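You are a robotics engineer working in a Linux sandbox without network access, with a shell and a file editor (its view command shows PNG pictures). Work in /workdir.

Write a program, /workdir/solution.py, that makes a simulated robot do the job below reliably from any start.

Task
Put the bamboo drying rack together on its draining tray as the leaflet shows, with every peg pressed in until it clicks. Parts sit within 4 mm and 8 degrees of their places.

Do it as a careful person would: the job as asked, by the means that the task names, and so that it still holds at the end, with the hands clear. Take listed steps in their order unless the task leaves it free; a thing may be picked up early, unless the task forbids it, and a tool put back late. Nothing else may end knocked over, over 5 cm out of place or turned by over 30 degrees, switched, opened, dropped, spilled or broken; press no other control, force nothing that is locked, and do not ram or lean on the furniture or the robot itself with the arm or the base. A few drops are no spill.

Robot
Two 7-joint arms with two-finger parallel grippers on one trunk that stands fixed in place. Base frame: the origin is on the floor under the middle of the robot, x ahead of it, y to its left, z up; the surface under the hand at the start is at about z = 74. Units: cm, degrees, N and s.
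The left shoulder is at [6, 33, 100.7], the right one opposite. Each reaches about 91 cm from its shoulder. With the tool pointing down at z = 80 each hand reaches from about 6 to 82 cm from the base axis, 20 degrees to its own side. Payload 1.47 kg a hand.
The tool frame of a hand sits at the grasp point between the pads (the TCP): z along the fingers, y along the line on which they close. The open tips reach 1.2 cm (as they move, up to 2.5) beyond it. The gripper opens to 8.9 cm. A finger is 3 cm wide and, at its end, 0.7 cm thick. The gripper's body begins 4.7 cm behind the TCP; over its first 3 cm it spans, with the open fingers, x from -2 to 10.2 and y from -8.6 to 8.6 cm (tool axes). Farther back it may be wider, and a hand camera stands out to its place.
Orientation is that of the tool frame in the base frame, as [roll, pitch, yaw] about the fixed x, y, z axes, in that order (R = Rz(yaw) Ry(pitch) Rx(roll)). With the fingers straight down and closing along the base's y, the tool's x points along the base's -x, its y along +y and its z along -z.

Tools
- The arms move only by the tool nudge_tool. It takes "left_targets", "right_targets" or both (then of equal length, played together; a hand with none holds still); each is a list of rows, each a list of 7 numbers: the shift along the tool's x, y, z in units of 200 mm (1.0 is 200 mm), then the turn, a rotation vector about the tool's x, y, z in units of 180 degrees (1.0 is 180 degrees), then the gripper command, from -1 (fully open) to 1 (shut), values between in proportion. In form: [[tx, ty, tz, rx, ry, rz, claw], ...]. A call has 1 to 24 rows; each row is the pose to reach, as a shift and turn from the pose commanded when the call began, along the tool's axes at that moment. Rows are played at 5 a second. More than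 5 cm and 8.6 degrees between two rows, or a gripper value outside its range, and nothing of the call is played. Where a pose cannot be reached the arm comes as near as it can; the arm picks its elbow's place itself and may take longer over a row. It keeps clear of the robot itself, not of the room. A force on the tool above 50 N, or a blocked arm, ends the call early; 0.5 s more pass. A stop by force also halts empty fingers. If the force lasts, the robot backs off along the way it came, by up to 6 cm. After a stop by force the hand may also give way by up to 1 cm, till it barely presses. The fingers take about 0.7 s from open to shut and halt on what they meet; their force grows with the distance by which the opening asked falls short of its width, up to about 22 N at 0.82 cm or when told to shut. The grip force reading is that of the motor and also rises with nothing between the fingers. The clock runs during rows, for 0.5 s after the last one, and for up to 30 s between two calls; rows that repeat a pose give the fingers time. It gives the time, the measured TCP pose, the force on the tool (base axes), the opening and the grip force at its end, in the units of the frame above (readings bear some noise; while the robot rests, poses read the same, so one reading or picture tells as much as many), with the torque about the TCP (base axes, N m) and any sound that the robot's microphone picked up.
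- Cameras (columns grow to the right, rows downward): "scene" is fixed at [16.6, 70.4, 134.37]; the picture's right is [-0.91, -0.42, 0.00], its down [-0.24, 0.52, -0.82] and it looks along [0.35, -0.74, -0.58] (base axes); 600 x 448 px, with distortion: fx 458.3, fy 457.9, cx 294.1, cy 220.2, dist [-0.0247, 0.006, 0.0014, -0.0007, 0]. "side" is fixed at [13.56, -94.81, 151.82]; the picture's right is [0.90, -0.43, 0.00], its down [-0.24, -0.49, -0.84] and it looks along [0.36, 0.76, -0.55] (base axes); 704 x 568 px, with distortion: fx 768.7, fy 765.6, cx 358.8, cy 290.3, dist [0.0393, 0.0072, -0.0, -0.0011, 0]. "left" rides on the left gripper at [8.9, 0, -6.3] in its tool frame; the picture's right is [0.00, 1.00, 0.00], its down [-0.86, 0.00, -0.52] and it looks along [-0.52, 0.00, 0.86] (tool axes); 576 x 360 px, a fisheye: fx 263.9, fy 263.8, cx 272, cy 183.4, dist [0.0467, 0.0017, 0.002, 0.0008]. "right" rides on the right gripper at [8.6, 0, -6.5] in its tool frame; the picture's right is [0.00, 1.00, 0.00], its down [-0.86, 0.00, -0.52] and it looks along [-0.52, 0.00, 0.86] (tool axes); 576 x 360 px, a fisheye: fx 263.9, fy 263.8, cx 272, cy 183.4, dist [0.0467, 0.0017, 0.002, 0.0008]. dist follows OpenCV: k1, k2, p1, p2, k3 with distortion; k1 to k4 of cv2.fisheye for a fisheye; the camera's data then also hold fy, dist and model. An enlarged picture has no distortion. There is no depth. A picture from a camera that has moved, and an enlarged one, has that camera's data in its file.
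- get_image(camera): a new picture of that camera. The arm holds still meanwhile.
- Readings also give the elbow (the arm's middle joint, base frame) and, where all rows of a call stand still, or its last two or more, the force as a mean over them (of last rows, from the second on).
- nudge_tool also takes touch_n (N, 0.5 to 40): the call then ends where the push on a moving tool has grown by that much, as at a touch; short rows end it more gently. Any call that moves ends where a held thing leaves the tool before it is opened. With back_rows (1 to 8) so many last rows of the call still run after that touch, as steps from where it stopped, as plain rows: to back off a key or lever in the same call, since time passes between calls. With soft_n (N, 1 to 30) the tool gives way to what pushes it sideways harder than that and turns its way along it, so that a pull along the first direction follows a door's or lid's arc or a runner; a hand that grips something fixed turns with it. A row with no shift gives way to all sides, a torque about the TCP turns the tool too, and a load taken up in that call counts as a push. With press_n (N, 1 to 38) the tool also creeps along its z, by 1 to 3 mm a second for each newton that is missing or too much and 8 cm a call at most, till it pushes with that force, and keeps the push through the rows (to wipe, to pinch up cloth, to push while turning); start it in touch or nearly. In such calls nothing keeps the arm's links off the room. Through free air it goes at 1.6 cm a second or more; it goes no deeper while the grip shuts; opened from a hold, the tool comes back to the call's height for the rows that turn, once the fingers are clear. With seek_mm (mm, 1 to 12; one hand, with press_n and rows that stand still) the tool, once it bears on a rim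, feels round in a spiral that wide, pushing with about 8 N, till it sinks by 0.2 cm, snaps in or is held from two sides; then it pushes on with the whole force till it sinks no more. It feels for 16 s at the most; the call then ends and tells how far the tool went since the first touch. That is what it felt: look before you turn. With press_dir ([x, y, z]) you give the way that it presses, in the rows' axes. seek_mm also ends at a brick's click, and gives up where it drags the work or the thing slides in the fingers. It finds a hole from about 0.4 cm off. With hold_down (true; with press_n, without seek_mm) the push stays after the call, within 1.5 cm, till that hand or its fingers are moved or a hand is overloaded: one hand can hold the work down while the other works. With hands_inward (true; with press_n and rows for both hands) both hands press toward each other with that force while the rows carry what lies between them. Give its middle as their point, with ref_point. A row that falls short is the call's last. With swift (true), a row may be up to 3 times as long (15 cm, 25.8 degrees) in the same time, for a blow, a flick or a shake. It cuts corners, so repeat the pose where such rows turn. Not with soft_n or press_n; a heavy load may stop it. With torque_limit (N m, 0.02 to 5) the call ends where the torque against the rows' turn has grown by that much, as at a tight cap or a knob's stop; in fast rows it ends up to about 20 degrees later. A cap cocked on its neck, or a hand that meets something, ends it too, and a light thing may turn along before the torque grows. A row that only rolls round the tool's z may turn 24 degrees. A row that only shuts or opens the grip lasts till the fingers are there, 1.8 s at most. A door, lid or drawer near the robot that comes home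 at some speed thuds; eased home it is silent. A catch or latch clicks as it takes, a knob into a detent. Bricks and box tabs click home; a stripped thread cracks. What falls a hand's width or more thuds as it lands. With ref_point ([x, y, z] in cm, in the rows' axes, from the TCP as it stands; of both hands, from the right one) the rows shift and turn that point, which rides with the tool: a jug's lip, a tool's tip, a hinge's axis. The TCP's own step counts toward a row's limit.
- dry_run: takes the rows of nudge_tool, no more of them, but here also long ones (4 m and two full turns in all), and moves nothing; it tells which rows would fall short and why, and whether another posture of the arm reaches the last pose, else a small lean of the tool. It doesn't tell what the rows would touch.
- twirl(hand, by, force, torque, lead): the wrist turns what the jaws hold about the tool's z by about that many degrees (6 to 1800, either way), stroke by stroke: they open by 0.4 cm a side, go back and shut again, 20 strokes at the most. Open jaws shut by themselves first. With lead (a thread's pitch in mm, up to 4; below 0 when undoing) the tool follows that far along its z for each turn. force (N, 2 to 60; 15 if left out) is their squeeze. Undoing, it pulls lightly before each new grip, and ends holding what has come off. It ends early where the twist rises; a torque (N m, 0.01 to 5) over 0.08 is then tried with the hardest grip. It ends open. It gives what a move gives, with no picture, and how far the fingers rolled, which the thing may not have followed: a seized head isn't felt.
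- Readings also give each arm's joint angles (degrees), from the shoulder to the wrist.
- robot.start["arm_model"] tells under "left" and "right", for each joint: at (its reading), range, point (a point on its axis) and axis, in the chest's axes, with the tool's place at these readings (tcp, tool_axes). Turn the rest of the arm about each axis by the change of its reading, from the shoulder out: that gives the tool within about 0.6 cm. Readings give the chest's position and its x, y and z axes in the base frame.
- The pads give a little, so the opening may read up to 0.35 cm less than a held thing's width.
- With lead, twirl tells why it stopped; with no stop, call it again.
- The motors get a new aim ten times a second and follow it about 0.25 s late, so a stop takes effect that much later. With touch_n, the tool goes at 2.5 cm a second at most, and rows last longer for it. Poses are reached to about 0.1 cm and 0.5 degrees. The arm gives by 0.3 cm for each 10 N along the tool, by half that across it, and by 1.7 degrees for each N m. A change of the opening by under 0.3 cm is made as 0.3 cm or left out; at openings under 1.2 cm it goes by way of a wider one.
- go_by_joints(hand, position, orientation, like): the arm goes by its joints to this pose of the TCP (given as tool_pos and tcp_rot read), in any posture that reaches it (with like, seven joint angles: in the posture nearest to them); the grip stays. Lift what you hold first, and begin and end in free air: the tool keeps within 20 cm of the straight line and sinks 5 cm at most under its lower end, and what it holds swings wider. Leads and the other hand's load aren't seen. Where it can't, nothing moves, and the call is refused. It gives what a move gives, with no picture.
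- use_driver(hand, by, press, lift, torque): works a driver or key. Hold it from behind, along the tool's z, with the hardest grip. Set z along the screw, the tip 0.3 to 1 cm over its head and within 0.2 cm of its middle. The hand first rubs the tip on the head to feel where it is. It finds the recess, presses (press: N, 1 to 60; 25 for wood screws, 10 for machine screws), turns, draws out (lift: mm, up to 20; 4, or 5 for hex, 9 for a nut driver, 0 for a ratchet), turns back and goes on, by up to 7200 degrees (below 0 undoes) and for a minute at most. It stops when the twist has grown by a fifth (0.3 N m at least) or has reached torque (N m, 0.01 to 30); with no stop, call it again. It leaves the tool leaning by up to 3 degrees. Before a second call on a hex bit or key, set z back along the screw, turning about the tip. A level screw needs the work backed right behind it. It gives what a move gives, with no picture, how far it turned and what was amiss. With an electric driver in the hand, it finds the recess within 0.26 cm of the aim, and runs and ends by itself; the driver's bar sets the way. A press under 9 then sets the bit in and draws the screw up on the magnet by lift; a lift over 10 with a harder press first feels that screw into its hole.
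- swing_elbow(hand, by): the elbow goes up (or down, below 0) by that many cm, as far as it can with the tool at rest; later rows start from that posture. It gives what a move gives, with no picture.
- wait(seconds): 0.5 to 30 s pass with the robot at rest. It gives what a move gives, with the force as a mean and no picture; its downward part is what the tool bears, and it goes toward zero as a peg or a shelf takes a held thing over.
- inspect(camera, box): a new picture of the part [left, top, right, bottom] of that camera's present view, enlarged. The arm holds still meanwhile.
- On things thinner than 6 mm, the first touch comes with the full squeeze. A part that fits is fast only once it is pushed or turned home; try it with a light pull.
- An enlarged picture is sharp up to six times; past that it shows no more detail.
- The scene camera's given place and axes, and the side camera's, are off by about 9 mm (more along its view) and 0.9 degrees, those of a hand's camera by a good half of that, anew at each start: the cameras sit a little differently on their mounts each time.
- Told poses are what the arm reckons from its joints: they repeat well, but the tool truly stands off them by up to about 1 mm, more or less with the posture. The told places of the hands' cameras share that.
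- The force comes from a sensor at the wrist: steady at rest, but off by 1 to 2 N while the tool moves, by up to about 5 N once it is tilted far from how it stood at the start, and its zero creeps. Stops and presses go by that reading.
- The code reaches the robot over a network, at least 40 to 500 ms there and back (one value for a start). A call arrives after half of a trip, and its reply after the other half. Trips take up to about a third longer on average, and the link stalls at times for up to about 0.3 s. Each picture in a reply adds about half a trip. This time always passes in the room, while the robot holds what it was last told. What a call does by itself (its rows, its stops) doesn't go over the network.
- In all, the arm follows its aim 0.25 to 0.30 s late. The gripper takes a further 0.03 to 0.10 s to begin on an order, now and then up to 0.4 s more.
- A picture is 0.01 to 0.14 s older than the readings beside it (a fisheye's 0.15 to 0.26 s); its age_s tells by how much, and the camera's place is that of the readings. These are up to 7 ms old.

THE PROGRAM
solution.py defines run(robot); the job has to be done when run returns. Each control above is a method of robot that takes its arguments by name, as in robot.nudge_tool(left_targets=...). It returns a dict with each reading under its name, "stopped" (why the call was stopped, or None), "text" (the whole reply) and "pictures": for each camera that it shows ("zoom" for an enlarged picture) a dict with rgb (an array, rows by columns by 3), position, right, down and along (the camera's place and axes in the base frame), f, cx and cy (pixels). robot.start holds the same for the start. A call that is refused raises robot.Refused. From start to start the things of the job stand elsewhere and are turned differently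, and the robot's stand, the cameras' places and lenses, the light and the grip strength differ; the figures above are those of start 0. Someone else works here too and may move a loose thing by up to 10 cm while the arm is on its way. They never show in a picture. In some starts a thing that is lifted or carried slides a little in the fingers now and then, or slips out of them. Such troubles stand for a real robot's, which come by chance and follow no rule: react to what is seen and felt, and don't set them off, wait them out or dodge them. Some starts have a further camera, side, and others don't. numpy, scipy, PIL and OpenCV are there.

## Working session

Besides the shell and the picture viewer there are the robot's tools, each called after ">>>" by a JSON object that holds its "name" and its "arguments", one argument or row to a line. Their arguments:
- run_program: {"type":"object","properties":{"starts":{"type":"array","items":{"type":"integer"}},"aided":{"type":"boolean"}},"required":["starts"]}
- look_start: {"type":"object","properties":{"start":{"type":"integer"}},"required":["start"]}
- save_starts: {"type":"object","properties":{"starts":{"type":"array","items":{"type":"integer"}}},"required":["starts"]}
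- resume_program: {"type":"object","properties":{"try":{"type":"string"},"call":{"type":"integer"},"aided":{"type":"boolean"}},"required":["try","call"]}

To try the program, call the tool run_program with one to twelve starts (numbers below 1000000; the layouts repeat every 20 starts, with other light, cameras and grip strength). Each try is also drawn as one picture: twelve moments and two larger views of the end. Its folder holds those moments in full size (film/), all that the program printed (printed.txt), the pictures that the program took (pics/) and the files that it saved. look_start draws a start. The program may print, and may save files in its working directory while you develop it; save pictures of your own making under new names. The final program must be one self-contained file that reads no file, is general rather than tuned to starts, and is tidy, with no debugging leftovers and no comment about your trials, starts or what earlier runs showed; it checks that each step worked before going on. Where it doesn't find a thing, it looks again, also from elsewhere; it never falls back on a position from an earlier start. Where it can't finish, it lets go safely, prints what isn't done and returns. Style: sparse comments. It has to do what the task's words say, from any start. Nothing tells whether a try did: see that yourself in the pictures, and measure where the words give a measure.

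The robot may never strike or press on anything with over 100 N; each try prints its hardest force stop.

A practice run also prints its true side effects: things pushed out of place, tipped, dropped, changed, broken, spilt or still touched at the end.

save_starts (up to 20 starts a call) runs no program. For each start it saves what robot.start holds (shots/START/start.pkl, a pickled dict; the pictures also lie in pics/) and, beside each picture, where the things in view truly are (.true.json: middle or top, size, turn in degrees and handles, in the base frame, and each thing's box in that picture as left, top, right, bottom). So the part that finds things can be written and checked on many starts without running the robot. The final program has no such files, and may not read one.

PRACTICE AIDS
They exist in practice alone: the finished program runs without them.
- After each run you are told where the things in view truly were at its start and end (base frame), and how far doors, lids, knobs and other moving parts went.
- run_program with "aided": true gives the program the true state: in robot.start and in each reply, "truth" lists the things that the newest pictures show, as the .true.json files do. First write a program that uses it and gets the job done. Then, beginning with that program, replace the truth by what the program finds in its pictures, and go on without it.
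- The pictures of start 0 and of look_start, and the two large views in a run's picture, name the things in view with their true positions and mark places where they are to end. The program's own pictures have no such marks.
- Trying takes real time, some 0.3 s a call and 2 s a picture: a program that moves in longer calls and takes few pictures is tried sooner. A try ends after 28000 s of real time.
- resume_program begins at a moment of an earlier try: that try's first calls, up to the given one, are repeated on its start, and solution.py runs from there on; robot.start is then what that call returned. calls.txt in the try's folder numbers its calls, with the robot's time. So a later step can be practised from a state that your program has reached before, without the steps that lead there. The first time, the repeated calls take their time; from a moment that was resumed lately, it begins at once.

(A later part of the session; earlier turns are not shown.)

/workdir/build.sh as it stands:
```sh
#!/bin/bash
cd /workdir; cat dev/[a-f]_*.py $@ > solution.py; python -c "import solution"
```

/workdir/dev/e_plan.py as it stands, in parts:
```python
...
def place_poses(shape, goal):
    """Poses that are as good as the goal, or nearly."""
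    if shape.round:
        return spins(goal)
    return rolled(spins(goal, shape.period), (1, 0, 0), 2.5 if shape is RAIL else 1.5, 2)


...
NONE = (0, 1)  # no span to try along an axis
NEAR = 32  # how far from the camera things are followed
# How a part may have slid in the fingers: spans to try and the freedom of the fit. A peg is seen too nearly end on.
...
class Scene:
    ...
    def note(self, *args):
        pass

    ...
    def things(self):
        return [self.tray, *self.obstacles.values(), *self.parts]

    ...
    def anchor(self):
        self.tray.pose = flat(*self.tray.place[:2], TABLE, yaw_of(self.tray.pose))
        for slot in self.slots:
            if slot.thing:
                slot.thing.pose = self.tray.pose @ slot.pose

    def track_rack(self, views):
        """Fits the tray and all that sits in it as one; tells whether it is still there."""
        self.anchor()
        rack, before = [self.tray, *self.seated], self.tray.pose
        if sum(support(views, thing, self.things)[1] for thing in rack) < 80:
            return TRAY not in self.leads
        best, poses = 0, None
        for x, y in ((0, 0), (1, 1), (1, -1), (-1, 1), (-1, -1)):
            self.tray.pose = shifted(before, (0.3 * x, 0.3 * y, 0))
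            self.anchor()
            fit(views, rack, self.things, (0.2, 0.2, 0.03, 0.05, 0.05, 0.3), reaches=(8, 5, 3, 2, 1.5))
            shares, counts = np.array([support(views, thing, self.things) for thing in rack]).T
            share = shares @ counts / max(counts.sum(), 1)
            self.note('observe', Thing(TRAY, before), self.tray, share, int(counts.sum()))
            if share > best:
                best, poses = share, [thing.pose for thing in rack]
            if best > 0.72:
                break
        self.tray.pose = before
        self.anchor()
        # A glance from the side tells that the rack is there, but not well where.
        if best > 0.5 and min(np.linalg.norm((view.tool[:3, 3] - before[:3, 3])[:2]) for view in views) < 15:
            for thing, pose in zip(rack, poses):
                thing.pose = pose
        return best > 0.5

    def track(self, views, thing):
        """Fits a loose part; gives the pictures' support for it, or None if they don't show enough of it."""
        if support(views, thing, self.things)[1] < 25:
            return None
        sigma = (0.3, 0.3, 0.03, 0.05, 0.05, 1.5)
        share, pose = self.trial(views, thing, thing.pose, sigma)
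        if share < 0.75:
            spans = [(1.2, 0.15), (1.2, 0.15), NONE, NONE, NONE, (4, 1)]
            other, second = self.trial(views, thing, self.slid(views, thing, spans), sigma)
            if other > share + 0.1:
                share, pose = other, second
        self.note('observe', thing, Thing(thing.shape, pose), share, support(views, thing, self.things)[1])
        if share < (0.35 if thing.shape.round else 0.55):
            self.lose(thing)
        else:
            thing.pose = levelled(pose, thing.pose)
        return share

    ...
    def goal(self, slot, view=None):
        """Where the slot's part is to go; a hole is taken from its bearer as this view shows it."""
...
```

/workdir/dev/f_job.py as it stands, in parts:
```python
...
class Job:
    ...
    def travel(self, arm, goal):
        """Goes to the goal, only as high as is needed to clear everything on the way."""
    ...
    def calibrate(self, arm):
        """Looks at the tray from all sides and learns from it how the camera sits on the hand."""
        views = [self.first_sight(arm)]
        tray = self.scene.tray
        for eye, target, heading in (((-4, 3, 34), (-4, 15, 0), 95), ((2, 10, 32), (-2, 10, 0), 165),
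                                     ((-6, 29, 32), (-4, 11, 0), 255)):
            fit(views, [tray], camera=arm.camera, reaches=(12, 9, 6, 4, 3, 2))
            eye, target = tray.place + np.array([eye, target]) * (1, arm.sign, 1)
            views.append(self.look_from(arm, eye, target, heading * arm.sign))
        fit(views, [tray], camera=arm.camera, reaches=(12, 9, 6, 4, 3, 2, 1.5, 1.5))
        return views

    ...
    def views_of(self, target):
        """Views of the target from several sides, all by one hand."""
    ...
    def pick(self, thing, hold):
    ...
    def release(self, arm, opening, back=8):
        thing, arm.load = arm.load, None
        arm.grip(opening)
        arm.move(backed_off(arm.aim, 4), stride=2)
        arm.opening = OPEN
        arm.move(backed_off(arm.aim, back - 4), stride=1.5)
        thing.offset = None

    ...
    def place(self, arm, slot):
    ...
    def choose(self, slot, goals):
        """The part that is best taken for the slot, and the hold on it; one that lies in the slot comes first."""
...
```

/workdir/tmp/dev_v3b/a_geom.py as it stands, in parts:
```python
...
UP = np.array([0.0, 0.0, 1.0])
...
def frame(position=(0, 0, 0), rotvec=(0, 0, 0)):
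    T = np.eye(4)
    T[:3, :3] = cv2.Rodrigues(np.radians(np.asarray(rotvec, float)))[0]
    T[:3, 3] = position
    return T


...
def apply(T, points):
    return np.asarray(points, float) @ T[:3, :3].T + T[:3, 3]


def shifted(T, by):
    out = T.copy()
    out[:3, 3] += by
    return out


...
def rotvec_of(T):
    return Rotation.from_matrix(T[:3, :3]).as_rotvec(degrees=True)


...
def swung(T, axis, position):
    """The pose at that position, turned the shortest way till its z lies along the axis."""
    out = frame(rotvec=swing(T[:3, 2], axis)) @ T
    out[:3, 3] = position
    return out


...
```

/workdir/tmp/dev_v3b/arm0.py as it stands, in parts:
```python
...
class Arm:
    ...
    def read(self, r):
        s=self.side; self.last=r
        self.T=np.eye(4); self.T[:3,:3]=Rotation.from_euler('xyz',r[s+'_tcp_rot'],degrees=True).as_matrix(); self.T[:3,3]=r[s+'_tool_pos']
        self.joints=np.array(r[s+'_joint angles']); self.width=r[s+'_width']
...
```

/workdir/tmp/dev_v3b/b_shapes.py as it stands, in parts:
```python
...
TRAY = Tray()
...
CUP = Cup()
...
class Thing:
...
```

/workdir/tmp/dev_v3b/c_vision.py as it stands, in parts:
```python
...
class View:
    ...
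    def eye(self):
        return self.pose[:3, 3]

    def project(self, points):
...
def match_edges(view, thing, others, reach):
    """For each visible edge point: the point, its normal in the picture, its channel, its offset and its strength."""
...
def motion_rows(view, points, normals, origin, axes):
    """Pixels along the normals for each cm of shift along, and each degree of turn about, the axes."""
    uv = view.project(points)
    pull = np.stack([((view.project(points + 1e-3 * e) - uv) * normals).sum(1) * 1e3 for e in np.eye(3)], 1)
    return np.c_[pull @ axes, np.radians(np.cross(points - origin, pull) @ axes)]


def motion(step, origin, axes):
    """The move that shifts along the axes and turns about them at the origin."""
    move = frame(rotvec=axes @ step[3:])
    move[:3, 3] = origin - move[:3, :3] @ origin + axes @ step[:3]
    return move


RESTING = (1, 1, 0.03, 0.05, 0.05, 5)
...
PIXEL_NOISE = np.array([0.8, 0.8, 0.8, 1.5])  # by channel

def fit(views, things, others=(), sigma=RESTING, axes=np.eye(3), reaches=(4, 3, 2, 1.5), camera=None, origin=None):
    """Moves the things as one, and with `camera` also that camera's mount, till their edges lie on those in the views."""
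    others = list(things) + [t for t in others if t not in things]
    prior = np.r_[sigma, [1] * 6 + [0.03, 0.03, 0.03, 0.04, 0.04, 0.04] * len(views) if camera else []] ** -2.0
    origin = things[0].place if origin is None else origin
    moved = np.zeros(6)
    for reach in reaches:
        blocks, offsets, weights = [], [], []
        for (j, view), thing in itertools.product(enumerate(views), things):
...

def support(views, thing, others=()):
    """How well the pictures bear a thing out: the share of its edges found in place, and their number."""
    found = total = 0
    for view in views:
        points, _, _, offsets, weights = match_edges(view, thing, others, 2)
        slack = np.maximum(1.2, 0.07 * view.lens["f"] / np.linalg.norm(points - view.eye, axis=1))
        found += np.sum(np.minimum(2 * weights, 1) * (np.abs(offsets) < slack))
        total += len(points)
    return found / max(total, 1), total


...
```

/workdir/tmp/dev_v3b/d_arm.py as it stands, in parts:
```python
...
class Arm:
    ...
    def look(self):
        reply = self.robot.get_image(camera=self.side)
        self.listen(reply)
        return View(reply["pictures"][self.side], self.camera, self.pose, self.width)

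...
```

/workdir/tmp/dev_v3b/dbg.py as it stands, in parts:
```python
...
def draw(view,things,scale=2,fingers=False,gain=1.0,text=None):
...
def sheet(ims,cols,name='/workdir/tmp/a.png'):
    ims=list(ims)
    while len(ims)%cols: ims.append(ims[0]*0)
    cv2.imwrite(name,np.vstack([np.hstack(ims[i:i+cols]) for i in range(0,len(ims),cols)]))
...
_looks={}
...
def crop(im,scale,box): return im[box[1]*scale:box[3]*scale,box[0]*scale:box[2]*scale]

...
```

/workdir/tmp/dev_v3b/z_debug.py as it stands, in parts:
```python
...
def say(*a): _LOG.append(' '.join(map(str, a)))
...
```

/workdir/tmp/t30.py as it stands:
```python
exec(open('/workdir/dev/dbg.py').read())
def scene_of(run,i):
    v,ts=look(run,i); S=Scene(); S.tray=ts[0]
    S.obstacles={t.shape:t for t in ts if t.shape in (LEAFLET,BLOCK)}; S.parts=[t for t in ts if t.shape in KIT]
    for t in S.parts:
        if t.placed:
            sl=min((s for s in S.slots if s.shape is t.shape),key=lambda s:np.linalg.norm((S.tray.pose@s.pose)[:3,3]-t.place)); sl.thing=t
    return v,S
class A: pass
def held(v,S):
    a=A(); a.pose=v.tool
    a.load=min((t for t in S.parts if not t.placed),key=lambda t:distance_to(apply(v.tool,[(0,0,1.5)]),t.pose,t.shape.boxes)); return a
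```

```bash
cd /workdir; python - <<'E'
def rep(a,b):
    global s
    assert s.count(a)==1,(s.count(a),a)
    s=s.replace(a,b)
p='dev/c_vision.py'; s=open(p).read()
a=s.index('def fit('); b=s.index('def support(')
s=s[:a]+'''def fit(views, things, others=(), sigma=RESTING, axes=np.eye(3), reaches=(4, 3, 2, 1.5), errors=()):
    """Moves the things as one till their edges lie on those in the views.

    Errors of the cameras' poses are fitted along; each is a transform, its freedom, and the views that it bears on.
    """
    others = list(things) + [t for t in others if t not in things]
    prior = np.concatenate([sigma] + [freedom for _, freedom, _ in errors]) ** -2.0
    origin, moved = things[0].place, np.zeros(6)
    for reach in reaches:
        blocks, offsets, weights = [], [], []
        for view, thing in itertools.product(views, things):
            points, normals, channel, off, weight = match_edges(view, thing, others, reach)
            rows = [motion_rows(view, points, normals, origin, axes)]
            if errors:
                own = -motion_rows(view, points, normals, view.eye, view.pose[:3, :3])
                rows += [own * (view in where) for _, _, where in errors]
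            blocks.append(np.hstack(rows))
            offsets.append(off)
            weights.append(weight / PIXEL_NOISE[channel] ** 2)
        J, r, w = np.vstack(blocks), np.concatenate(offsets), np.concatenate(weights)
        state = np.concatenate([moved] + [np.r_[T[:3, 3], rotvec_of(T)] for T, _, _ in errors])
        step = np.zeros(len(prior))
        for width in (1.0, 0.5, 0.3, 0.3):
            Jw = J.T * (w / (1 + ((r - J @ step) / (width * reach)) ** 2) ** 2)
            step = np.linalg.solve(Jw @ J + np.diag(prior), Jw @ r - prior * state)
        moved = moved + step[:6]
        move = motion(step[:6], origin, axes)
        origin = apply(move, origin)
        for thing in things:
            pose = move @ thing.pose
            thing.pose = swung(thing.pose, pose[:3, 2], pose[:3, 3]) if thing.shape.round else pose
        for (T, _, _), change in zip(errors, step[6:].reshape(-1, 2, 3)):
            T[:] = T @ frame(*change)


def fit_mount(views, tray):
    """Learns from its views of the tray how a camera sits on its mount."""
    errors = [(views[0].camera.error, [1] * 6, views)] + [(view.slack, [0.03] * 3 + [0.04] * 3, [view]) for view in views]
    fit(views, [tray], reaches=(12, 9, 6, 4, 3, 2, 1.5, 1.5), errors=errors)


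'''+s[b:]
open(p,'w').write(s)
p='dev/f_job.py'; s=open(p).read()
rep('fit(views, [tray], camera=arm.camera, reaches=(12, 9, 6, 4, 3, 2))','fit_mount(views, tray)')
rep('fit(views, [tray], camera=arm.camera, reaches=(12, 9, 6, 4, 3, 2, 1.5, 1.5))','fit_mount(views, tray)')
open(p,'w').write(s)
p='dev/e_plan.py'; s=open(p).read()
a=s.index('    def track_rack('); b=s.index('    def track(self')
s=s[:a]+'''    def track_rack(self, views):
        """Fits the tray and all that sits in it as one; tells whether it is still there."""
        self.anchor()
        rack, before = [self.tray, *self.seated], self.tray.pose
        if sum(support(views, thing, self.things)[1] for thing in rack) < 80:
            return TRAY not in self.leads
        errors = [(view.slack, SLACK, [view]) for view in views]
        for x, y in ((0, 0), (1, 1), (1, -1), (-1, 1), (-1, -1)):
            self.tray.pose = shifted(before, (0.3 * x, 0.3 * y, 0))
            self.anchor()
            fit(views, rack, self.things, (0.2, 0.2, 0.01, 0.02, 0.02, 0.3), reaches=(8, 5, 3, 2, 1.5), errors=errors)
            shares, counts = np.array([support(views, thing, self.things) for thing in rack]).T
            self.note('observe', Thing(TRAY, before), self.tray, shares @ counts / max(counts.sum(), 1), int(counts.sum()), views[-1].slack[2, 3].round(2))
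            found = shares @ counts > 0.6 * counts.sum()
            # A glance from the side tells that the rack is there, but not well where.
            if found and min(np.linalg.norm((view.tool - before)[:2, 3]) for view in views) < 15:
                return True
            for view in views:
                view.slack[:] = np.eye(4)
            if found:
                break
        self.tray.pose = before
        self.anchor()
        return found

'''+s[b:]
rep('''NEAR = 32 ''','''SLACK = (0.01, 0.01, 0.15, 0.06, 0.06, 0.01)  # how far a camera may stand off its reckoned pose
NEAR = 32 ''')
open(p,'w').write(s)
E
cat > tmp/t35.py <<'E'
exec(open('/workdir/tmp/t30.py').read())
for run in sys.argv[1:]:
    look(run,0); L=_looks[run]; out=[]; neg=[]
    for i,l in enumerate(L):
        if i>7 and i%2==0:
            v,S=scene_of(run,i); rec=[]; S.note=lambda k,a,b,s,n,z:rec.append((s,n,z))
            if np.linalg.norm(S.tray.place-v.eye)>NEAR: continue
            ok=S.track_rack([v])
            if rec: out.append(f'{rec[-1][0]:.2f}'[1:]+('' if rec[-1][1]>200 else f'/{rec[-1][1]}')+'*'*(len(rec)-1))
            if i%6==0 and rec:
                v,S=scene_of(run,i); rec=[]; S.note=lambda k,a,b,s,n,z:rec.append((s,n,z)); a=i*1.3; r=[2,4.4,8][i//6%3]
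                S.tray.pose=shifted(S.tray.pose,(r*np.cos(a),r*np.sin(a),0)); S.track_rack([v])
                if rec: neg.append(f'{max(x[0] for x in rec):.2f}'[1:])
    print(run,*out,'| moved',*neg)
E
export OMP_NUM_THREADS=1; (python tmp/t35.py 015_start{115,100} > tmp/o1 &  python tmp/t35.py 015_start{104,118} > tmp/o2; wait); cat tmp/o1 tmp/o2
```

```text
015_start115 .00/102 .00/119 .86 .87 .86 .88/85 .84 .86 .92 .91 .90 .92 .90 .84 .91 .93 .80 .91 .93 .84 .79 .84 .87 .79 | moved .32 .21 .27 .14 .10
015_start100 .00/139 .99/128 .67/177 .84 .86 .91 .89 .89 .94 .92 .86 .86 .87 .86 .89 .91 .87 | moved .05 .42 .19 .13 .08
015_start104 .00/112 .00/125 .82/196 .82 .84 .84 .80 .82 .84 .85 .84 .90 .91 .87 .86 .88 .87 .88 .86 | moved .03 .42 .22 .13 .35 .14
015_start118 .00/92 .00/126 .80 .84 .83 .90 .89 .93 .94 .92 .89 .85 .84 .82 | moved .05 .46 .14
```

```bash
cd /workdir; sed -i 's/found = shares @ counts > 0.6 \* counts.sum()/found = shares @ counts > 0.57 * counts.sum()/' dev/e_plan.py; cat > tmp/t36.py <<'E'
exec(open('/workdir/tmp/t30.py').read())
ims=[]
for run,i in (('015_start100',1),('015_start104',2),('015_start118',41),('015_start102',0),('015_start115',36),('014_start108',3)):
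    v,ts=look(run,i); c=[t for t in look(run,9)[1] if t.shape is CUP][0]
    u=v.project(c.place).round().astype(int); u=np.clip(u,(60,60),(516,300)); b=(u[0]-60,u[1]-60,u[0]+60,u[1]+60)
    a=crop(draw(v,[],2),2,b); ch=cv2.resize(v.channels,None,fx=2,fy=2); w=crop(ch,2,b)
    g=lambda x:cv2.cvtColor(np.clip(x,0,255).astype(np.uint8),cv2.COLOR_GRAY2BGR)
    ims.append(np.vstack([a,g(w[...,2]*.7),g(w[...,1]*1.5+170)]))
sheet(ims,6)
E
export OMP_NUM_THREADS=1; python tmp/t36.py
```

```text
(no output)
```

View /workdir/tmp/a.png

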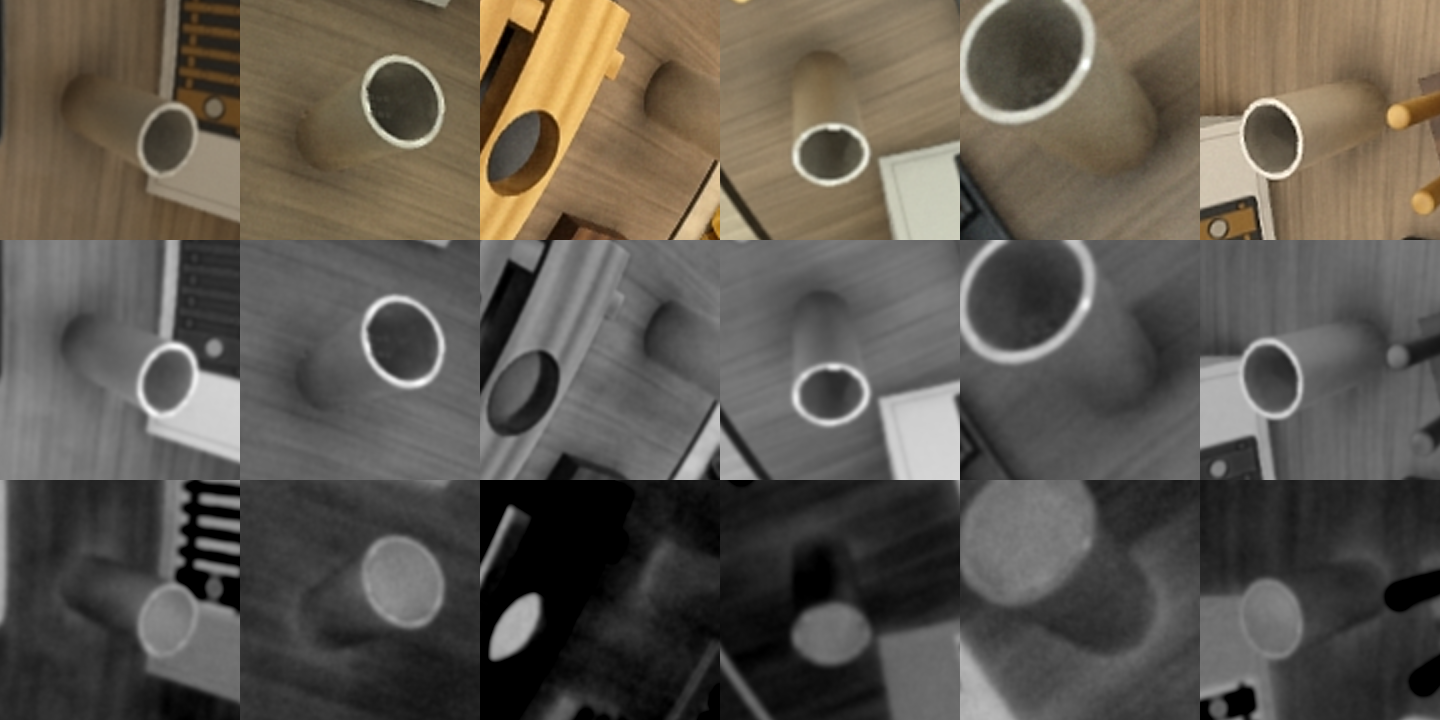

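```bash
cd /workdir; cat > tmp/cupexp.py <<'E'

def _assemble(self):
    sc = self.scene; slot = sc.slots[-1]
    goals = place_poses(CUP, sc.goal(slot))
    thing, hold = self.choose(slot, goals); self.pick(thing, hold); arm = hold.arm
    spot = thing.place.copy(); spot[0] = min(spot[0], 72); spot[1] = -42
    self.travel(arm, shifted(arm.aim, spot - thing.place + UP * 4))
    a = spot[0] * 0 + sc.tray.place[1] * 0.9 + sc.tray.place[0]
    T = frame(rotvec=38 * np.array([np.cos(a) * .6, -abs(np.sin(a)) - .2, 0]) / np.hypot(np.cos(a) * .6, abs(np.sin(a)) + .2)) @ arm.aim; T[:3, 3] = arm.aim[:3, 3] - UP * 3
    arm.move(T)
    self.release(arm, 7); sc.parts.remove(thing)
    self.robot.wait(seconds=5)
    v = self.views_of(spot)
    say('truth', [t for t in _TRUTH[0] if 'cup' in t['name']] if isinstance(_TRUTH[0], list) else _TRUTH[0])
Job.assemble = _assemble
E
./build.sh dev/z_debug.py tmp/cupexp.py
```

```text
(no output)
```

>>> {"name": "run_program", "arguments": {
  "starts": [102,115,104],
  "aided": true
}}

```text
start 102: the program ran to its end; ended at 125 s after 43 calls; force stops 0; side effects: none; picture: runs/016_start102/film.png
truly, at the start (base frame, cm): notched rail middle [39.2, 6.4, 75.6], turned -81.0 degrees; notched rail middle [45.2, 4.0, 75.6], turned -90.0 degrees; drilled slat middle [39.7, 32.3, 75.0], turned 165.0 degrees; drilled slat middle [47.3, 35.1, 75.0], turned -6.0 degrees; drilled slat middle [52.7, 30.5, 75.0], turned 172.0 degrees; drilled slat middle [57.4, 32.1, 75.0], turned 0.0 degrees; cup shelf middle [69.6, 32.3, 74.8], turned 127.0 degrees; chopstick cup middle [64.8, -19.1, 79.0], turned -107.0 degrees; bamboo peg middle [40.0, -18.2, 79.1], turned -76.0 degrees; bamboo peg middle [41.1, -22.6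, 79.1], turned -76.0 degrees; bamboo peg middle [44.3, -17.2, 79.1], turned -76.0 degrees; bamboo peg middle [45.4, -21.6, 79.1], turned -76.0 degrees; bamboo peg middle [48.6, -16.1, 79.1], turned -76.0 degrees; bamboo peg middle [49.6, -20.5, 79.1], turned -76.0 degrees; bamboo peg middle [52.8, -15.1, 79.1], turned -76.0 degrees; bamboo peg middle [53.9, -19.5, 79.1], turned -76.0 degrees
truly, at the end (base frame, cm): notched rail middle [39.2, 6.4, 75.6], turned -81.0 degrees; notched rail middle [45.2, 4.0, 75.6], turned -90.0 degrees; drilled slat middle [39.7, 32.3, 75.0], turned 165.0 degrees; drilled slat middle [47.3, 35.1, 75.0], turned -6.0 degrees; drilled slat middle [52.7, 30.5, 75.0], turned 172.0 degrees; drilled slat middle [57.4, 32.1, 75.0], turned 0.0 degrees; cup shelf middle [69.6, 32.3, 74.8], turned 127.0 degrees; chopstick cup middle [64.9, -41.2, 76.9], turned -147.0 degrees; bamboo peg middle [40.0, -18.2, 79.1], turned -76.0 degrees; bamboo peg middle [41.1, -22.6, 79.1], turned -76.0 degrees; bamboo peg middle [44.3, -17.2, 79.1], turned -76.0 degrees; bamboo peg middle [45.4, -21.6, 79.1], turned -76.0 degrees; bamboo peg middle [48.6, -16.1, 79.1], turned -76.0 degrees; bamboo peg middle [49.6, -20.5, 79.1], turned -76.0 degrees; bamboo peg middle [52.8, -15.1, 79.1], turned -76.0 degrees; bamboo peg middle [53.9, -19.5, 79.1], turned -76.0 degrees
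Not done: far rail, near rail, slat 1, slat 2, slat 3, slat 4, cup shelf, far peg of slat 1, near peg of slat 1, far peg of slat 2, near peg of slat 2, far peg of slat 3, near peg of slat 3, far peg of slat 4, near peg of slat 4, cup
real 198s 0 troubles

start 115: the program ran to its end; ended at 133 s after 44 calls; force stops 0; side effects: none; picture: runs/016_start115/film.png
truly, at the start (base frame, cm): notched rail middle [50.8, -25.2, 75.6], turned -10.0 degrees; notched rail middle [39.0, 5.2, 75.6], turned -94.0 degrees; drilled slat middle [34.2, 33.0, 75.0], turned 1.0 degrees; drilled slat middle [37.9, 30.1, 75.0], turned 1.0 degrees; drilled slat middle [46.5, 36.2, 75.0], turned -174.0 degrees; drilled slat middle [51.0, 31.8, 75.0], turned 1.0 degrees; cup shelf middle [58.2, 32.6, 74.8], turned -180.0 degrees; chopstick cup middle [59.2, -14.3, 79.0], turned 48.0 degrees; bamboo peg middle [34.3, -12.7, 79.1], turned -96.0 degrees; bamboo peg middle [33.8, -17.2, 79.1], turned -96.0 degrees; bamboo peg middle [38.7, -13.2, 79.1], turned -96.0 degrees; bamboo peg middle [38.2, -17.7, 79.1], turned -96.0 degrees; bamboo peg middle [43.1, -13.7, 79.1], turned -96.0 degrees; bamboo peg middle [42.6, -18.2, 79.1], turned -96.0 degrees; bamboo peg middle [47.4, -14.2, 79.1], turned -96.0 degrees; bamboo peg middle [46.9, -18.7, 79.1], turned -96.0 degrees
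truly, at the end (base frame, cm): notched rail middle [50.8, -25.2, 75.6], turned -10.0 degrees; notched rail middle [39.0, 5.2, 75.6], turned -94.0 degrees; drilled slat middle [34.2, 33.0, 75.0], turned 1.0 degrees; drilled slat middle [37.9, 30.1, 75.0], turned 1.0 degrees; drilled slat middle [46.5, 36.2, 75.0], turned -174.0 degrees; drilled slat middle [51.0, 31.8, 75.0], turned 1.0 degrees; cup shelf middle [58.2, 32.6, 74.8], turned -180.0 degrees; chopstick cup middle [60.5, -40.5, 77.0], turned 42.0 degrees; bamboo peg middle [34.3, -12.7, 79.1], turned -96.0 degrees; bamboo peg middle [33.8, -17.2, 79.1], turned -96.0 degrees; bamboo peg middle [38.7, -13.2, 79.1], turned -96.0 degrees; bamboo peg middle [38.2, -17.7, 79.1], turned -96.0 degrees; bamboo peg middle [43.1, -13.7, 79.1], turned -96.0 degrees; bamboo peg middle [42.6, -18.2, 79.1], turned -96.0 degrees; bamboo peg middle [47.4, -14.2, 79.1], turned -96.0 degrees; bamboo peg middle [46.9, -18.7, 79.1], turned -96.0 degrees
Not done: far rail, near rail, slat 1, slat 2, slat 3, slat 4, cup shelf, far peg of slat 1, near peg of slat 1, far peg of slat 2, near peg of slat 2, far peg of slat 3, near peg of slat 3, far peg of slat 4, near peg of slat 4, cup
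real 205s 0 troubles

start 104: the program ran to its end; ended at 130 s after 46 calls; force stops 0; side effects: none; picture: runs/016_start104/film.png
truly, at the start (base frame, cm): notched rail middle [50.9, 6.2, 75.6], turned -84.0 degrees; notched rail middle [56.3, 8.4, 75.6], turned -86.0 degrees; drilled slat middle [50.3, 33.7, 75.0], turned 7.0 degrees; drilled slat middle [56.9, 35.3, 75.0], turned -10.0 degrees; drilled slat middle [62.9, 32.3, 75.0], turned -2.0 degrees; drilled slat middle [70.5, 31.3, 75.0], turned 6.0 degrees; cup shelf middle [78.7, 32.0, 74.8], turned 166.0 degrees; chopstick cup middle [81.3, -14.4, 79.0], turned -127.0 degrees; bamboo peg middle [57.2, -15.5, 79.1], turned -90.0 degrees; bamboo peg middle [57.2, -20.0, 79.1], turned -90.0 degrees; bamboo peg middle [61.6, -15.5, 79.1], turned -90.0 degrees; bamboo peg middle [61.6, -20.0, 79.1], turned -90.0 degrees; bamboo peg middle [66.0, -15.5, 79.1], turned -90.0 degrees; bamboo peg middle [66.0, -20.0, 79.1], turned -90.0 degrees; bamboo peg middle [70.4, -15.5, 79.1], turned -90.0 degrees; bamboo peg middle [70.4, -20.0, 79.1], turned -90.0 degrees
truly, at the end (base frame, cm): notched rail middle [50.9, 6.2, 75.6], turned -84.0 degrees; notched rail middle [56.3, 8.4, 75.6], turned -86.0 degrees; drilled slat middle [50.3, 33.7, 75.0], turned 7.0 degrees; drilled slat middle [56.9, 35.3, 75.0], turned -10.0 degrees; drilled slat middle [62.9, 32.3, 75.0], turned -2.0 degrees; drilled slat middle [70.5, 31.3, 75.0], turned 6.0 degrees; cup shelf middle [78.7, 32.0, 74.8], turned 166.0 degrees; chopstick cup middle [74.3, -42.6, 77.0], turned 157.0 degrees; bamboo peg middle [57.2, -15.5, 79.1], turned -90.0 degrees; bamboo peg middle [57.2, -20.0, 79.1],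 turned -90.0 degrees; bamboo peg middle [61.6, -15.5, 79.1], turned -90.0 degrees; bamboo peg middle [61.6, -20.0, 79.1], turned -90.0 degrees; bamboo peg middle [66.0, -15.5, 79.1], turned -90.0 degrees; bamboo peg middle [66.0, -20.0, 79.1], turned -90.0 degrees; bamboo peg middle [70.4, -15.5, 79.1], turned -90.0 degrees; bamboo peg middle [70.4, -20.0, 79.1], turned -90.0 degrees
Not done: far rail, near rail, slat 1, slat 2, slat 3, slat 4, cup shelf, far peg of slat 1, near peg of slat 1, far peg of slat 2, near peg of slat 2, far peg of slat 3, near peg of slat 3, far peg of slat 4, near peg of slat 4, cup
real 175s 0 troubles
```

```bash
cd /workdir; ls; wc -l dev/*.py; cat build.sh; ls runs 2>/dev/null | tail -20
```

```text
build.sh
dev
pics
runs
shots
solution.py
start0
tmp
    90 dev/a_geom.py
    56 dev/arm0.py
   249 dev/b_shapes.py
    23 dev/base0.py
   358 dev/c_vision.py
   132 dev/d_arm.py
   102 dev/dbg.py
   494 dev/e_plan.py
   484 dev/f_job.py
    39 dev/fit0.py
    20 dev/x_survey.py
    82 dev/z_debug.py
  2129 total
#!/bin/bash
cd /workdir; cat dev/[a-f]_*.py $@ > solution.py; python -c "import solution"
010_start104
010_start109
010_start115
011_start100
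011_start109
012_start109
013_start100
013_start109
014_start100
014_start108
014_start111
014_start112
015_start100
015_start102
015_start104
015_start115
015_start118
016_start102
016_start104
016_start115
```

```bash
cd /workdir; cat dev/a_geom.py dev/b_shapes.py
```

```text
"""Assembles the bamboo drying rack: rails, slats, shelf, pegs, cup. Units: cm, degrees, N."""
import collections
import contextlib
import functools
import itertools

import cv2
import numpy as np
from scipy.ndimage import uniform_filter
from scipy.spatial.transform import Rotation

UP = np.array([0.0, 0.0, 1.0])
DOWN_TOOL = np.diag([-1.0, 1.0, -1.0, 1.0])


class Trouble(Exception):
    """A step that did not work out and may be tried anew."""


def unit(v):
    v = np.asarray(v, float)
    return v / np.maximum(np.linalg.norm(v, axis=-1, keepdims=True), 1e-9)


def frame(position=(0, 0, 0), rotvec=(0, 0, 0)):
    T = np.eye(4)
    T[:3, :3] = cv2.Rodrigues(np.radians(np.asarray(rotvec, float)))[0]
    T[:3, 3] = position
    return T


def flat(x, y, z, yaw=0.0):
    return frame((x, y, z), (0, 0, yaw))


def inv(T):
    out = np.eye(4)
    out[:3, :3] = T[:3, :3].T
    out[:3, 3] = -T[:3, :3].T @ T[:3, 3]
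    return out


def apply(T, points):
    return np.asarray(points, float) @ T[:3, :3].T + T[:3, 3]


def shifted(T, by):
    out = T.copy()
    out[:3, 3] += by
    return out


def raised(T, dz):
    return shifted(T, UP * dz)


def at_height(T, z):
    return raised(T, z - T[2, 3])


def rotvec_of(T):
    return Rotation.from_matrix(T[:3, :3]).as_rotvec(degrees=True)


def yaw_of(T):
    return np.degrees(np.arctan2(T[1, 0], T[0, 0]))


def wrap(angle):
    return (angle + 180) % 360 - 180


def angle_between(a, b):
    return np.degrees(np.arccos(np.clip(unit(a) @ unit(b), -1, 1)))


def swing(a, b):
    """Rotation vector of the shortest turn from direction a to direction b."""
    return unit(np.cross(a, b)) * angle_between(a, b)


def swung(T, axis, position):
    """The pose at that position, turned the shortest way till its z lies along the axis."""
    out = frame(rotvec=swing(T[:3, 2], axis)) @ T
    out[:3, 3] = position
    return out


def gap(A, B):
    return np.linalg.norm(A[:3, 3] - B[:3, 3]), np.linalg.norm(rotvec_of(inv(A) @ B))


# ---------------------------------------------------------------- the kit

TABLE = 74.0
SHINE, COOL, WHITE, YELLOW = range(4)  # the picture channels in which an edge shows best
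FLOOR = 0.4  # the tray's floor above the table
RAIL_Y = 6.0
NOTCH_X = (-10.6, -6.2, -1.8, 2.6)
SHELF_X = 8.8
HOLE_X = 3.0
TENON = 1.0


def box(x, y, z):
    return np.array([sorted(x), sorted(y), sorted(z)], float).T


def box_points(boxes, step):
    """Points all over the faces of the boxes."""
    out = []
    for lo, hi in boxes:
        axes = [np.linspace(a, b, int(np.ceil((b - a) / step)) + 1) for a, b in zip(lo, hi)]
        grid = np.stack(np.meshgrid(*axes, indexing="ij"), -1).reshape(-1, 3)
        out.append(grid[((grid == lo) | (grid == hi)).any(1)])
    return np.vstack(out)


EDGE = np.dtype([(name, float, 3) for name in ("point", "tangent", "out", "face", "beyond")] + [("channel", int)])


def line_edge(a, b, out, face, channel=SHINE, step=0.5):
    """Samples along the edge of a face; `out` is the way out of that face."""
    a, b = np.array(a, float), np.array(b, float)
    length = np.linalg.norm(b - a)
    along = np.linspace(0.2, length - 0.2, max(4, int(length / step)))
    return [(a + unit(b - a) * t, unit(b - a), out, face, out, channel) for t in along]


def ring_edge(x, z, radius, outward, face_z, channel=SHINE):
    angles = np.linspace(0, 2 * np.pi, 2 * int(5 + 6 * radius), endpoint=False)
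    return [(r * radius + (x, 0, z), np.cross(UP, r), outward * r, face_z * UP, outward * r, channel)
            for r in np.c_[np.cos(angles), np.sin(angles), 0 * angles]]


def silhouette(edges):
    """The same edges, for where only one of their two faces is seen."""
    return [(point, tangent, unit(np.add(face, beyond)), face, beyond, YELLOW)
            for point, tangent, _, face, beyond, _ in edges]


class Shape:
    """Boxes for hiding and clearance, points well inside, and edges to match in pictures."""
    round = bamboo = False
    hides = False  # whether it stands tall enough to hide parts
    steep = 0.15  # how squarely a face has to look at the camera

    def __init__(self, name, size, boxes, edges=(), core=(), step=0.6):
        self.name, self.size = name, np.array(size, float)
        self.boxes = np.array(boxes)
        self.edges = np.array(list(edges), EDGE)
        self.core = np.array(core, float)
        self.skin = box_points(self.boxes, step)

    def shown(self, edges, eyes, ups):
        """For each eye and upward direction in the shape's frame: which edges show."""
        rays = unit(eyes[:, None] - edges["point"])
        face, beyond = (rays * edges["face"]).sum(2), (rays * edges["beyond"]).sum(2)
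        lit = (edges["channel"] != SHINE) | (ups @ edges["face"].T > 0.6)
        return np.where(edges["channel"] == YELLOW, face * beyond < 0, (face > self.steep) & lit)

    def outline(self, pose, eye):
        return self.edges[self.shown(self.edges, apply(inv(pose), [eye]), pose[2:3, :3])[0]]


class Bar(Shape):
    """A bar along x, with notches (middle, width) cut into its top or, at a depth below 0, its underside."""
    bamboo = hides = True

    def __init__(self, name, size, notches, depth, holes=(), hole_radius=0.0):
        hx, hy, hz = np.array(size) / 2
        s = np.sign(depth)
        cuts = [-hx] + [x + k * w / 2 for x, w in notches for k in (-1, 1)] + [hx]
        floor = s * hz - depth
        boxes = [box((-hx, hx), (-hy, hy), (-s * hz, floor))]
        corners = []  # the two ends of an edge and the two faces that meet there
        for k in (-1, 1):
            corners += [((-hx, k * hy, -s * hz), (hx, k * hy, -s * hz), (0, k, 0), (0, 0, -s)),
                        ((k * hx, -hy, -s * hz), (k * hx, hy, -s * hz), (k, 0, 0), (0, 0, -s))]
        for i, (a, b) in enumerate(zip(cuts, cuts[1:])):
            z = floor if i % 2 else s * hz
            corners += [((a, k * hy, z), (b, k * hy, z), (0, k, 0), (0, 0, s)) for k in (-1, 1)]
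            if i % 2:
                continue
            boxes.append(box((a, b), (-hy, hy), (floor, z)))
            for x, k in ((a, -1), (b, 1)):
                foot, chamfer = (floor, 0.05 * (depth > 0)) if abs(x) < hx else (-z, 0)
                corners.append(((x - k * chamfer, -hy, z), (x - k * chamfer, hy, z), (k, 0, 0), (0, 0, s)))
                if abs(z - foot) > 0.5:
                    corners += [((x, j * hy, foot), (x, j * hy, z), (k, 0, 0), (0, j, 0)) for j in (-1, 1)]
        edges = []
        for a, b, one, other in corners:
            step = 0.5 if a[0] != b[0] else 0.25
            line = line_edge(a, b, one, other, step=step)
            edges += line + line_edge(a, b, other, one, step=step) + silhouette(line)
        for x, k in itertools.product(holes, (-1, 1)):
            edges += ring_edge(x, k * hz, hole_radius, -1, k)
        along = np.array([0.9, -0.9, 0.45, -0.45, 0.7, -0.7, 0.2, -0.2]) * hx
        core = [(x, 0, 0) for x in along if hole_radius < 1 or abs(x) > 3]
        super().__init__(name, size, boxes, edges, core)
        self.period = 360 if depth > 0 else 180


class Rod(Shape):
    """A round thing along z. Its edges are given in a frame whose x points at the eye."""
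    round = hides = True
    period = 360

    def __init__(self, name, steps, edges, core=()):
        boxes = [box((-radius * a, radius * a), (-radius * b, radius * b), span)
                 for radius, span in steps for a, b in ((0.95, 0.4), (0.4, 0.95), (0.72, 0.72))]
        radius, (_, top) = steps[0]
        super().__init__(name, (2 * radius, 2 * radius, 2 * top), boxes, edges, core)


def flanks(radius, low, high, channel):
    return [(point, tangent, out, (1, 0, 0), (-1, 0, 0), channel) for k in (-1, 1)
            for point, tangent, out, *_ in line_edge((0, k * radius, low), (0, k * radius, high), (0, k, 0), UP, step=0.3)]


class Peg(Rod):
    bamboo = True
    steep = 0.7

    def __init__(self, radius=0.64, half=4.25, tenon_radius=0.4):
        shoulder = TENON - half
        edges = flanks(radius, shoulder, half - 0.2, YELLOW) + flanks(tenon_radius, -half, shoulder, YELLOW)
        edges += ring_edge(0, half - 0.05, radius - 0.04, 1, 1) + silhouette(ring_edge(0, half - 0.05, radius, 1, 1))
        edges += silhouette(ring_edge(0, shoulder, radius, 1, -1) + ring_edge(0, -half, tenon_radius - 0.1, 1, -1))
        core = [(0, 0, z) for z in (3.4, -2.7, 1.2, -1.2, 2.3)]
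        super().__init__("peg", [(radius, (shoulder, half)), (tenon_radius, (-half, shoulder))], edges, core)


class Cup(Rod):
    def __init__(self, radius=2.2, half=5.0):
        edges = ring_edge(0, half, radius, 1, 1, WHITE) + ring_edge(0, half, radius - 0.3, -1, 1, WHITE)
        super().__init__("cup", [(radius, (-half, half))], edges, [(0, 0, 0), (0, 0, 3)])


class Leaflet(Shape):
    """The card that stands behind the tray, from the middle of its lower edge, with y up its face."""

    def __init__(self, half=21.0, height=30.0):
        edges = line_edge((-half, 0, 0), (half, 0, 0), (0, -1, 0), UP, WHITE, 1.0)
        for k in (-1, 1):
            edges += line_edge((k * half, 0, 0), (k * half, 10, 0), (k, 0, 0), UP, WHITE)
        super().__init__("leaflet", (2 * half, height, 1), [box((-half, half), (0, height), (-1, 0))], edges, step=2.0)


class Tray(Shape):
    """The tray, from the middle of its underside, with x along the rails."""
    period = 180

    def __init__(self, hx=14.036, hy=9.518, rim=1.40, wall=1.52, inner=0.796, outer=1.107, end=13.126, bead=0.175):
        boxes = [box((-13.8, 13.8), (-9.3, 9.3), (0, FLOOR))]
        edges = []
        x, y, z = hx - bead, hy - bead, rim - bead
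        for k in (-1, 1):
            boxes += [box((-13, 13), (k * 9.25, k * 9.45), (0, z)), box((k * 13.75, k * 13.95), (-8.5, 8.5), (0, z))]
            edges += line_edge((-12.6, k * y, z), (12.6, k * y, z), (0, k, 0), UP, COOL)
            edges += line_edge((k * x, -8.1, z), (k * x, 8.1, z), (k, 0, 0), UP, COOL)
            for c in (-RAIL_Y, RAIL_Y):
                boxes.append(box((k * end, k * 13.5), (c - outer, c + outer), (0, wall)))
                edges += line_edge((k * end, c - 0.7, wall), (k * end, c + 0.7, wall), (-k, 0, 0), UP, WHITE)
                for j in (-1, 1):
                    boxes.append(box((k * 11, k * end), (c + j * inner, c + j * outer), (0, wall)))
                    for d, out in ((inner, -j), (outer, j)):
                        edges += line_edge((k * 11.1, c + j * d, wall), (k * 12.9, c + j * d, wall),
                                           (0, out, 0), UP, WHITE, step=0.3)
        core = [(x, y, 0) for x in (12.3, -12.3, 6, -6) for y in (8, -8, 0)]
        super().__init__("tray", (28, 19, rim), boxes, edges, core)
        self.bead = bead

    def shown(self, edges, eyes, ups):
        toward = (unit(eyes[:, None] - edges["point"]) * edges["out"]).sum(2)
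        return np.where(edges["channel"] == COOL, toward < 0.15, toward > 0.08)

    def outline(self, pose, eye):
        edges = super().outline(pose, eye)
        side = unit(np.cross(edges["tangent"], edges["point"] - apply(inv(pose), eye)))
        side *= np.sign((side * (edges["out"] + UP)).sum(1))[:, None]
        edges["point"] += self.bead * side * (edges["channel"] == COOL)[:, None]
        return edges


TRAY = Tray()
RAIL = Bar("rail", (26, 1.4, 3.2), [(x, 1.92) for x in NOTCH_X] + [(SHELF_X, 5.76)], 1.0)
SLAT = Bar("slat", (17, 1.8, 2.0), [(-RAIL_Y, 1.56), (RAIL_Y, 1.56)], -0.4, (-HOLE_X, HOLE_X), 0.43)
SHELF = Bar("shelf", (17, 5.6, 1.6), [(-RAIL_Y, 1.56), (RAIL_Y, 1.56)], -0.4, (0,), 2.32)
PEG = Peg()
CUP = Cup()
LEAFLET = Leaflet()
BLOCK = Shape("peg block", (18.5, 9.5, 1.9), [box((-9.25, 9.25), (-4.75, 4.75), (0, 1.9))])


class Thing:
    def __init__(self, shape, pose):
        self.shape, self.pose = shape, pose
        self.offset = None  # its pose in the tool's frame while it is held
        self.origin = pose  # where it was last picked up
        self.share = None  # how well the last picture bore it out, if that showed it
        self.failures = collections.Counter()  # by arm

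    @property
    def place(self):
        return self.pose[:3, 3]


def tip_reach(width):
    """How far the fingertips stand beyond the TCP; they swing on links 5.5 cm long."""
    return np.sqrt(5.5 ** 2 - ((width - 2) / 2) ** 2) - 3.02


def finger_boxes(width):
    e, w = tip_reach(width), width / 2
    out = []
    for k in (-1, 1):
        out += [box((-1.55, 1.55), (k * w, k * (w + 0.7)), (e - 4.0, e)),
                box((-1.0, 1.0), (k * w, k * (w + 1.35)), (e - 4.0, e - 0.7)),
                box((-1.3, 1.3), (k * w, k * (w + 2.0)), (e - 5.4, e - 4.0)),
                box((-1.5, 1.5), (k * min(w + 0.3, 1.5), k * (w + 3.4)), (-7.0, e - 5.4))]
    return np.array(out)


BODY_BOXES = np.array([box((-2.3, 2.3), (-6.2, 6.2), (-7.7, -4.7)), box((-5.8, 3.8), (-5.2, 5.2), (-14, -7.7)),
                       box((-5, 5), (-5, 5), (-30, -14)), box((6.5, 11), (-2.2, 2.2), (-9.8, -4.9)),
                       box((3, 8), (-1, 1), (-13, -7.7))])


def hand_boxes(width):
    """The whole hand, with a margin round its body."""
    return np.vstack([finger_boxes(width), BODY_BOXES + [[-0.6], [0.6]]])


class Hand(Shape):
    hides = True

    def __init__(self, width):
        super().__init__("hand", (0, 0, 0), np.vstack([finger_boxes(width), BODY_BOXES]), step=0.8)
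```

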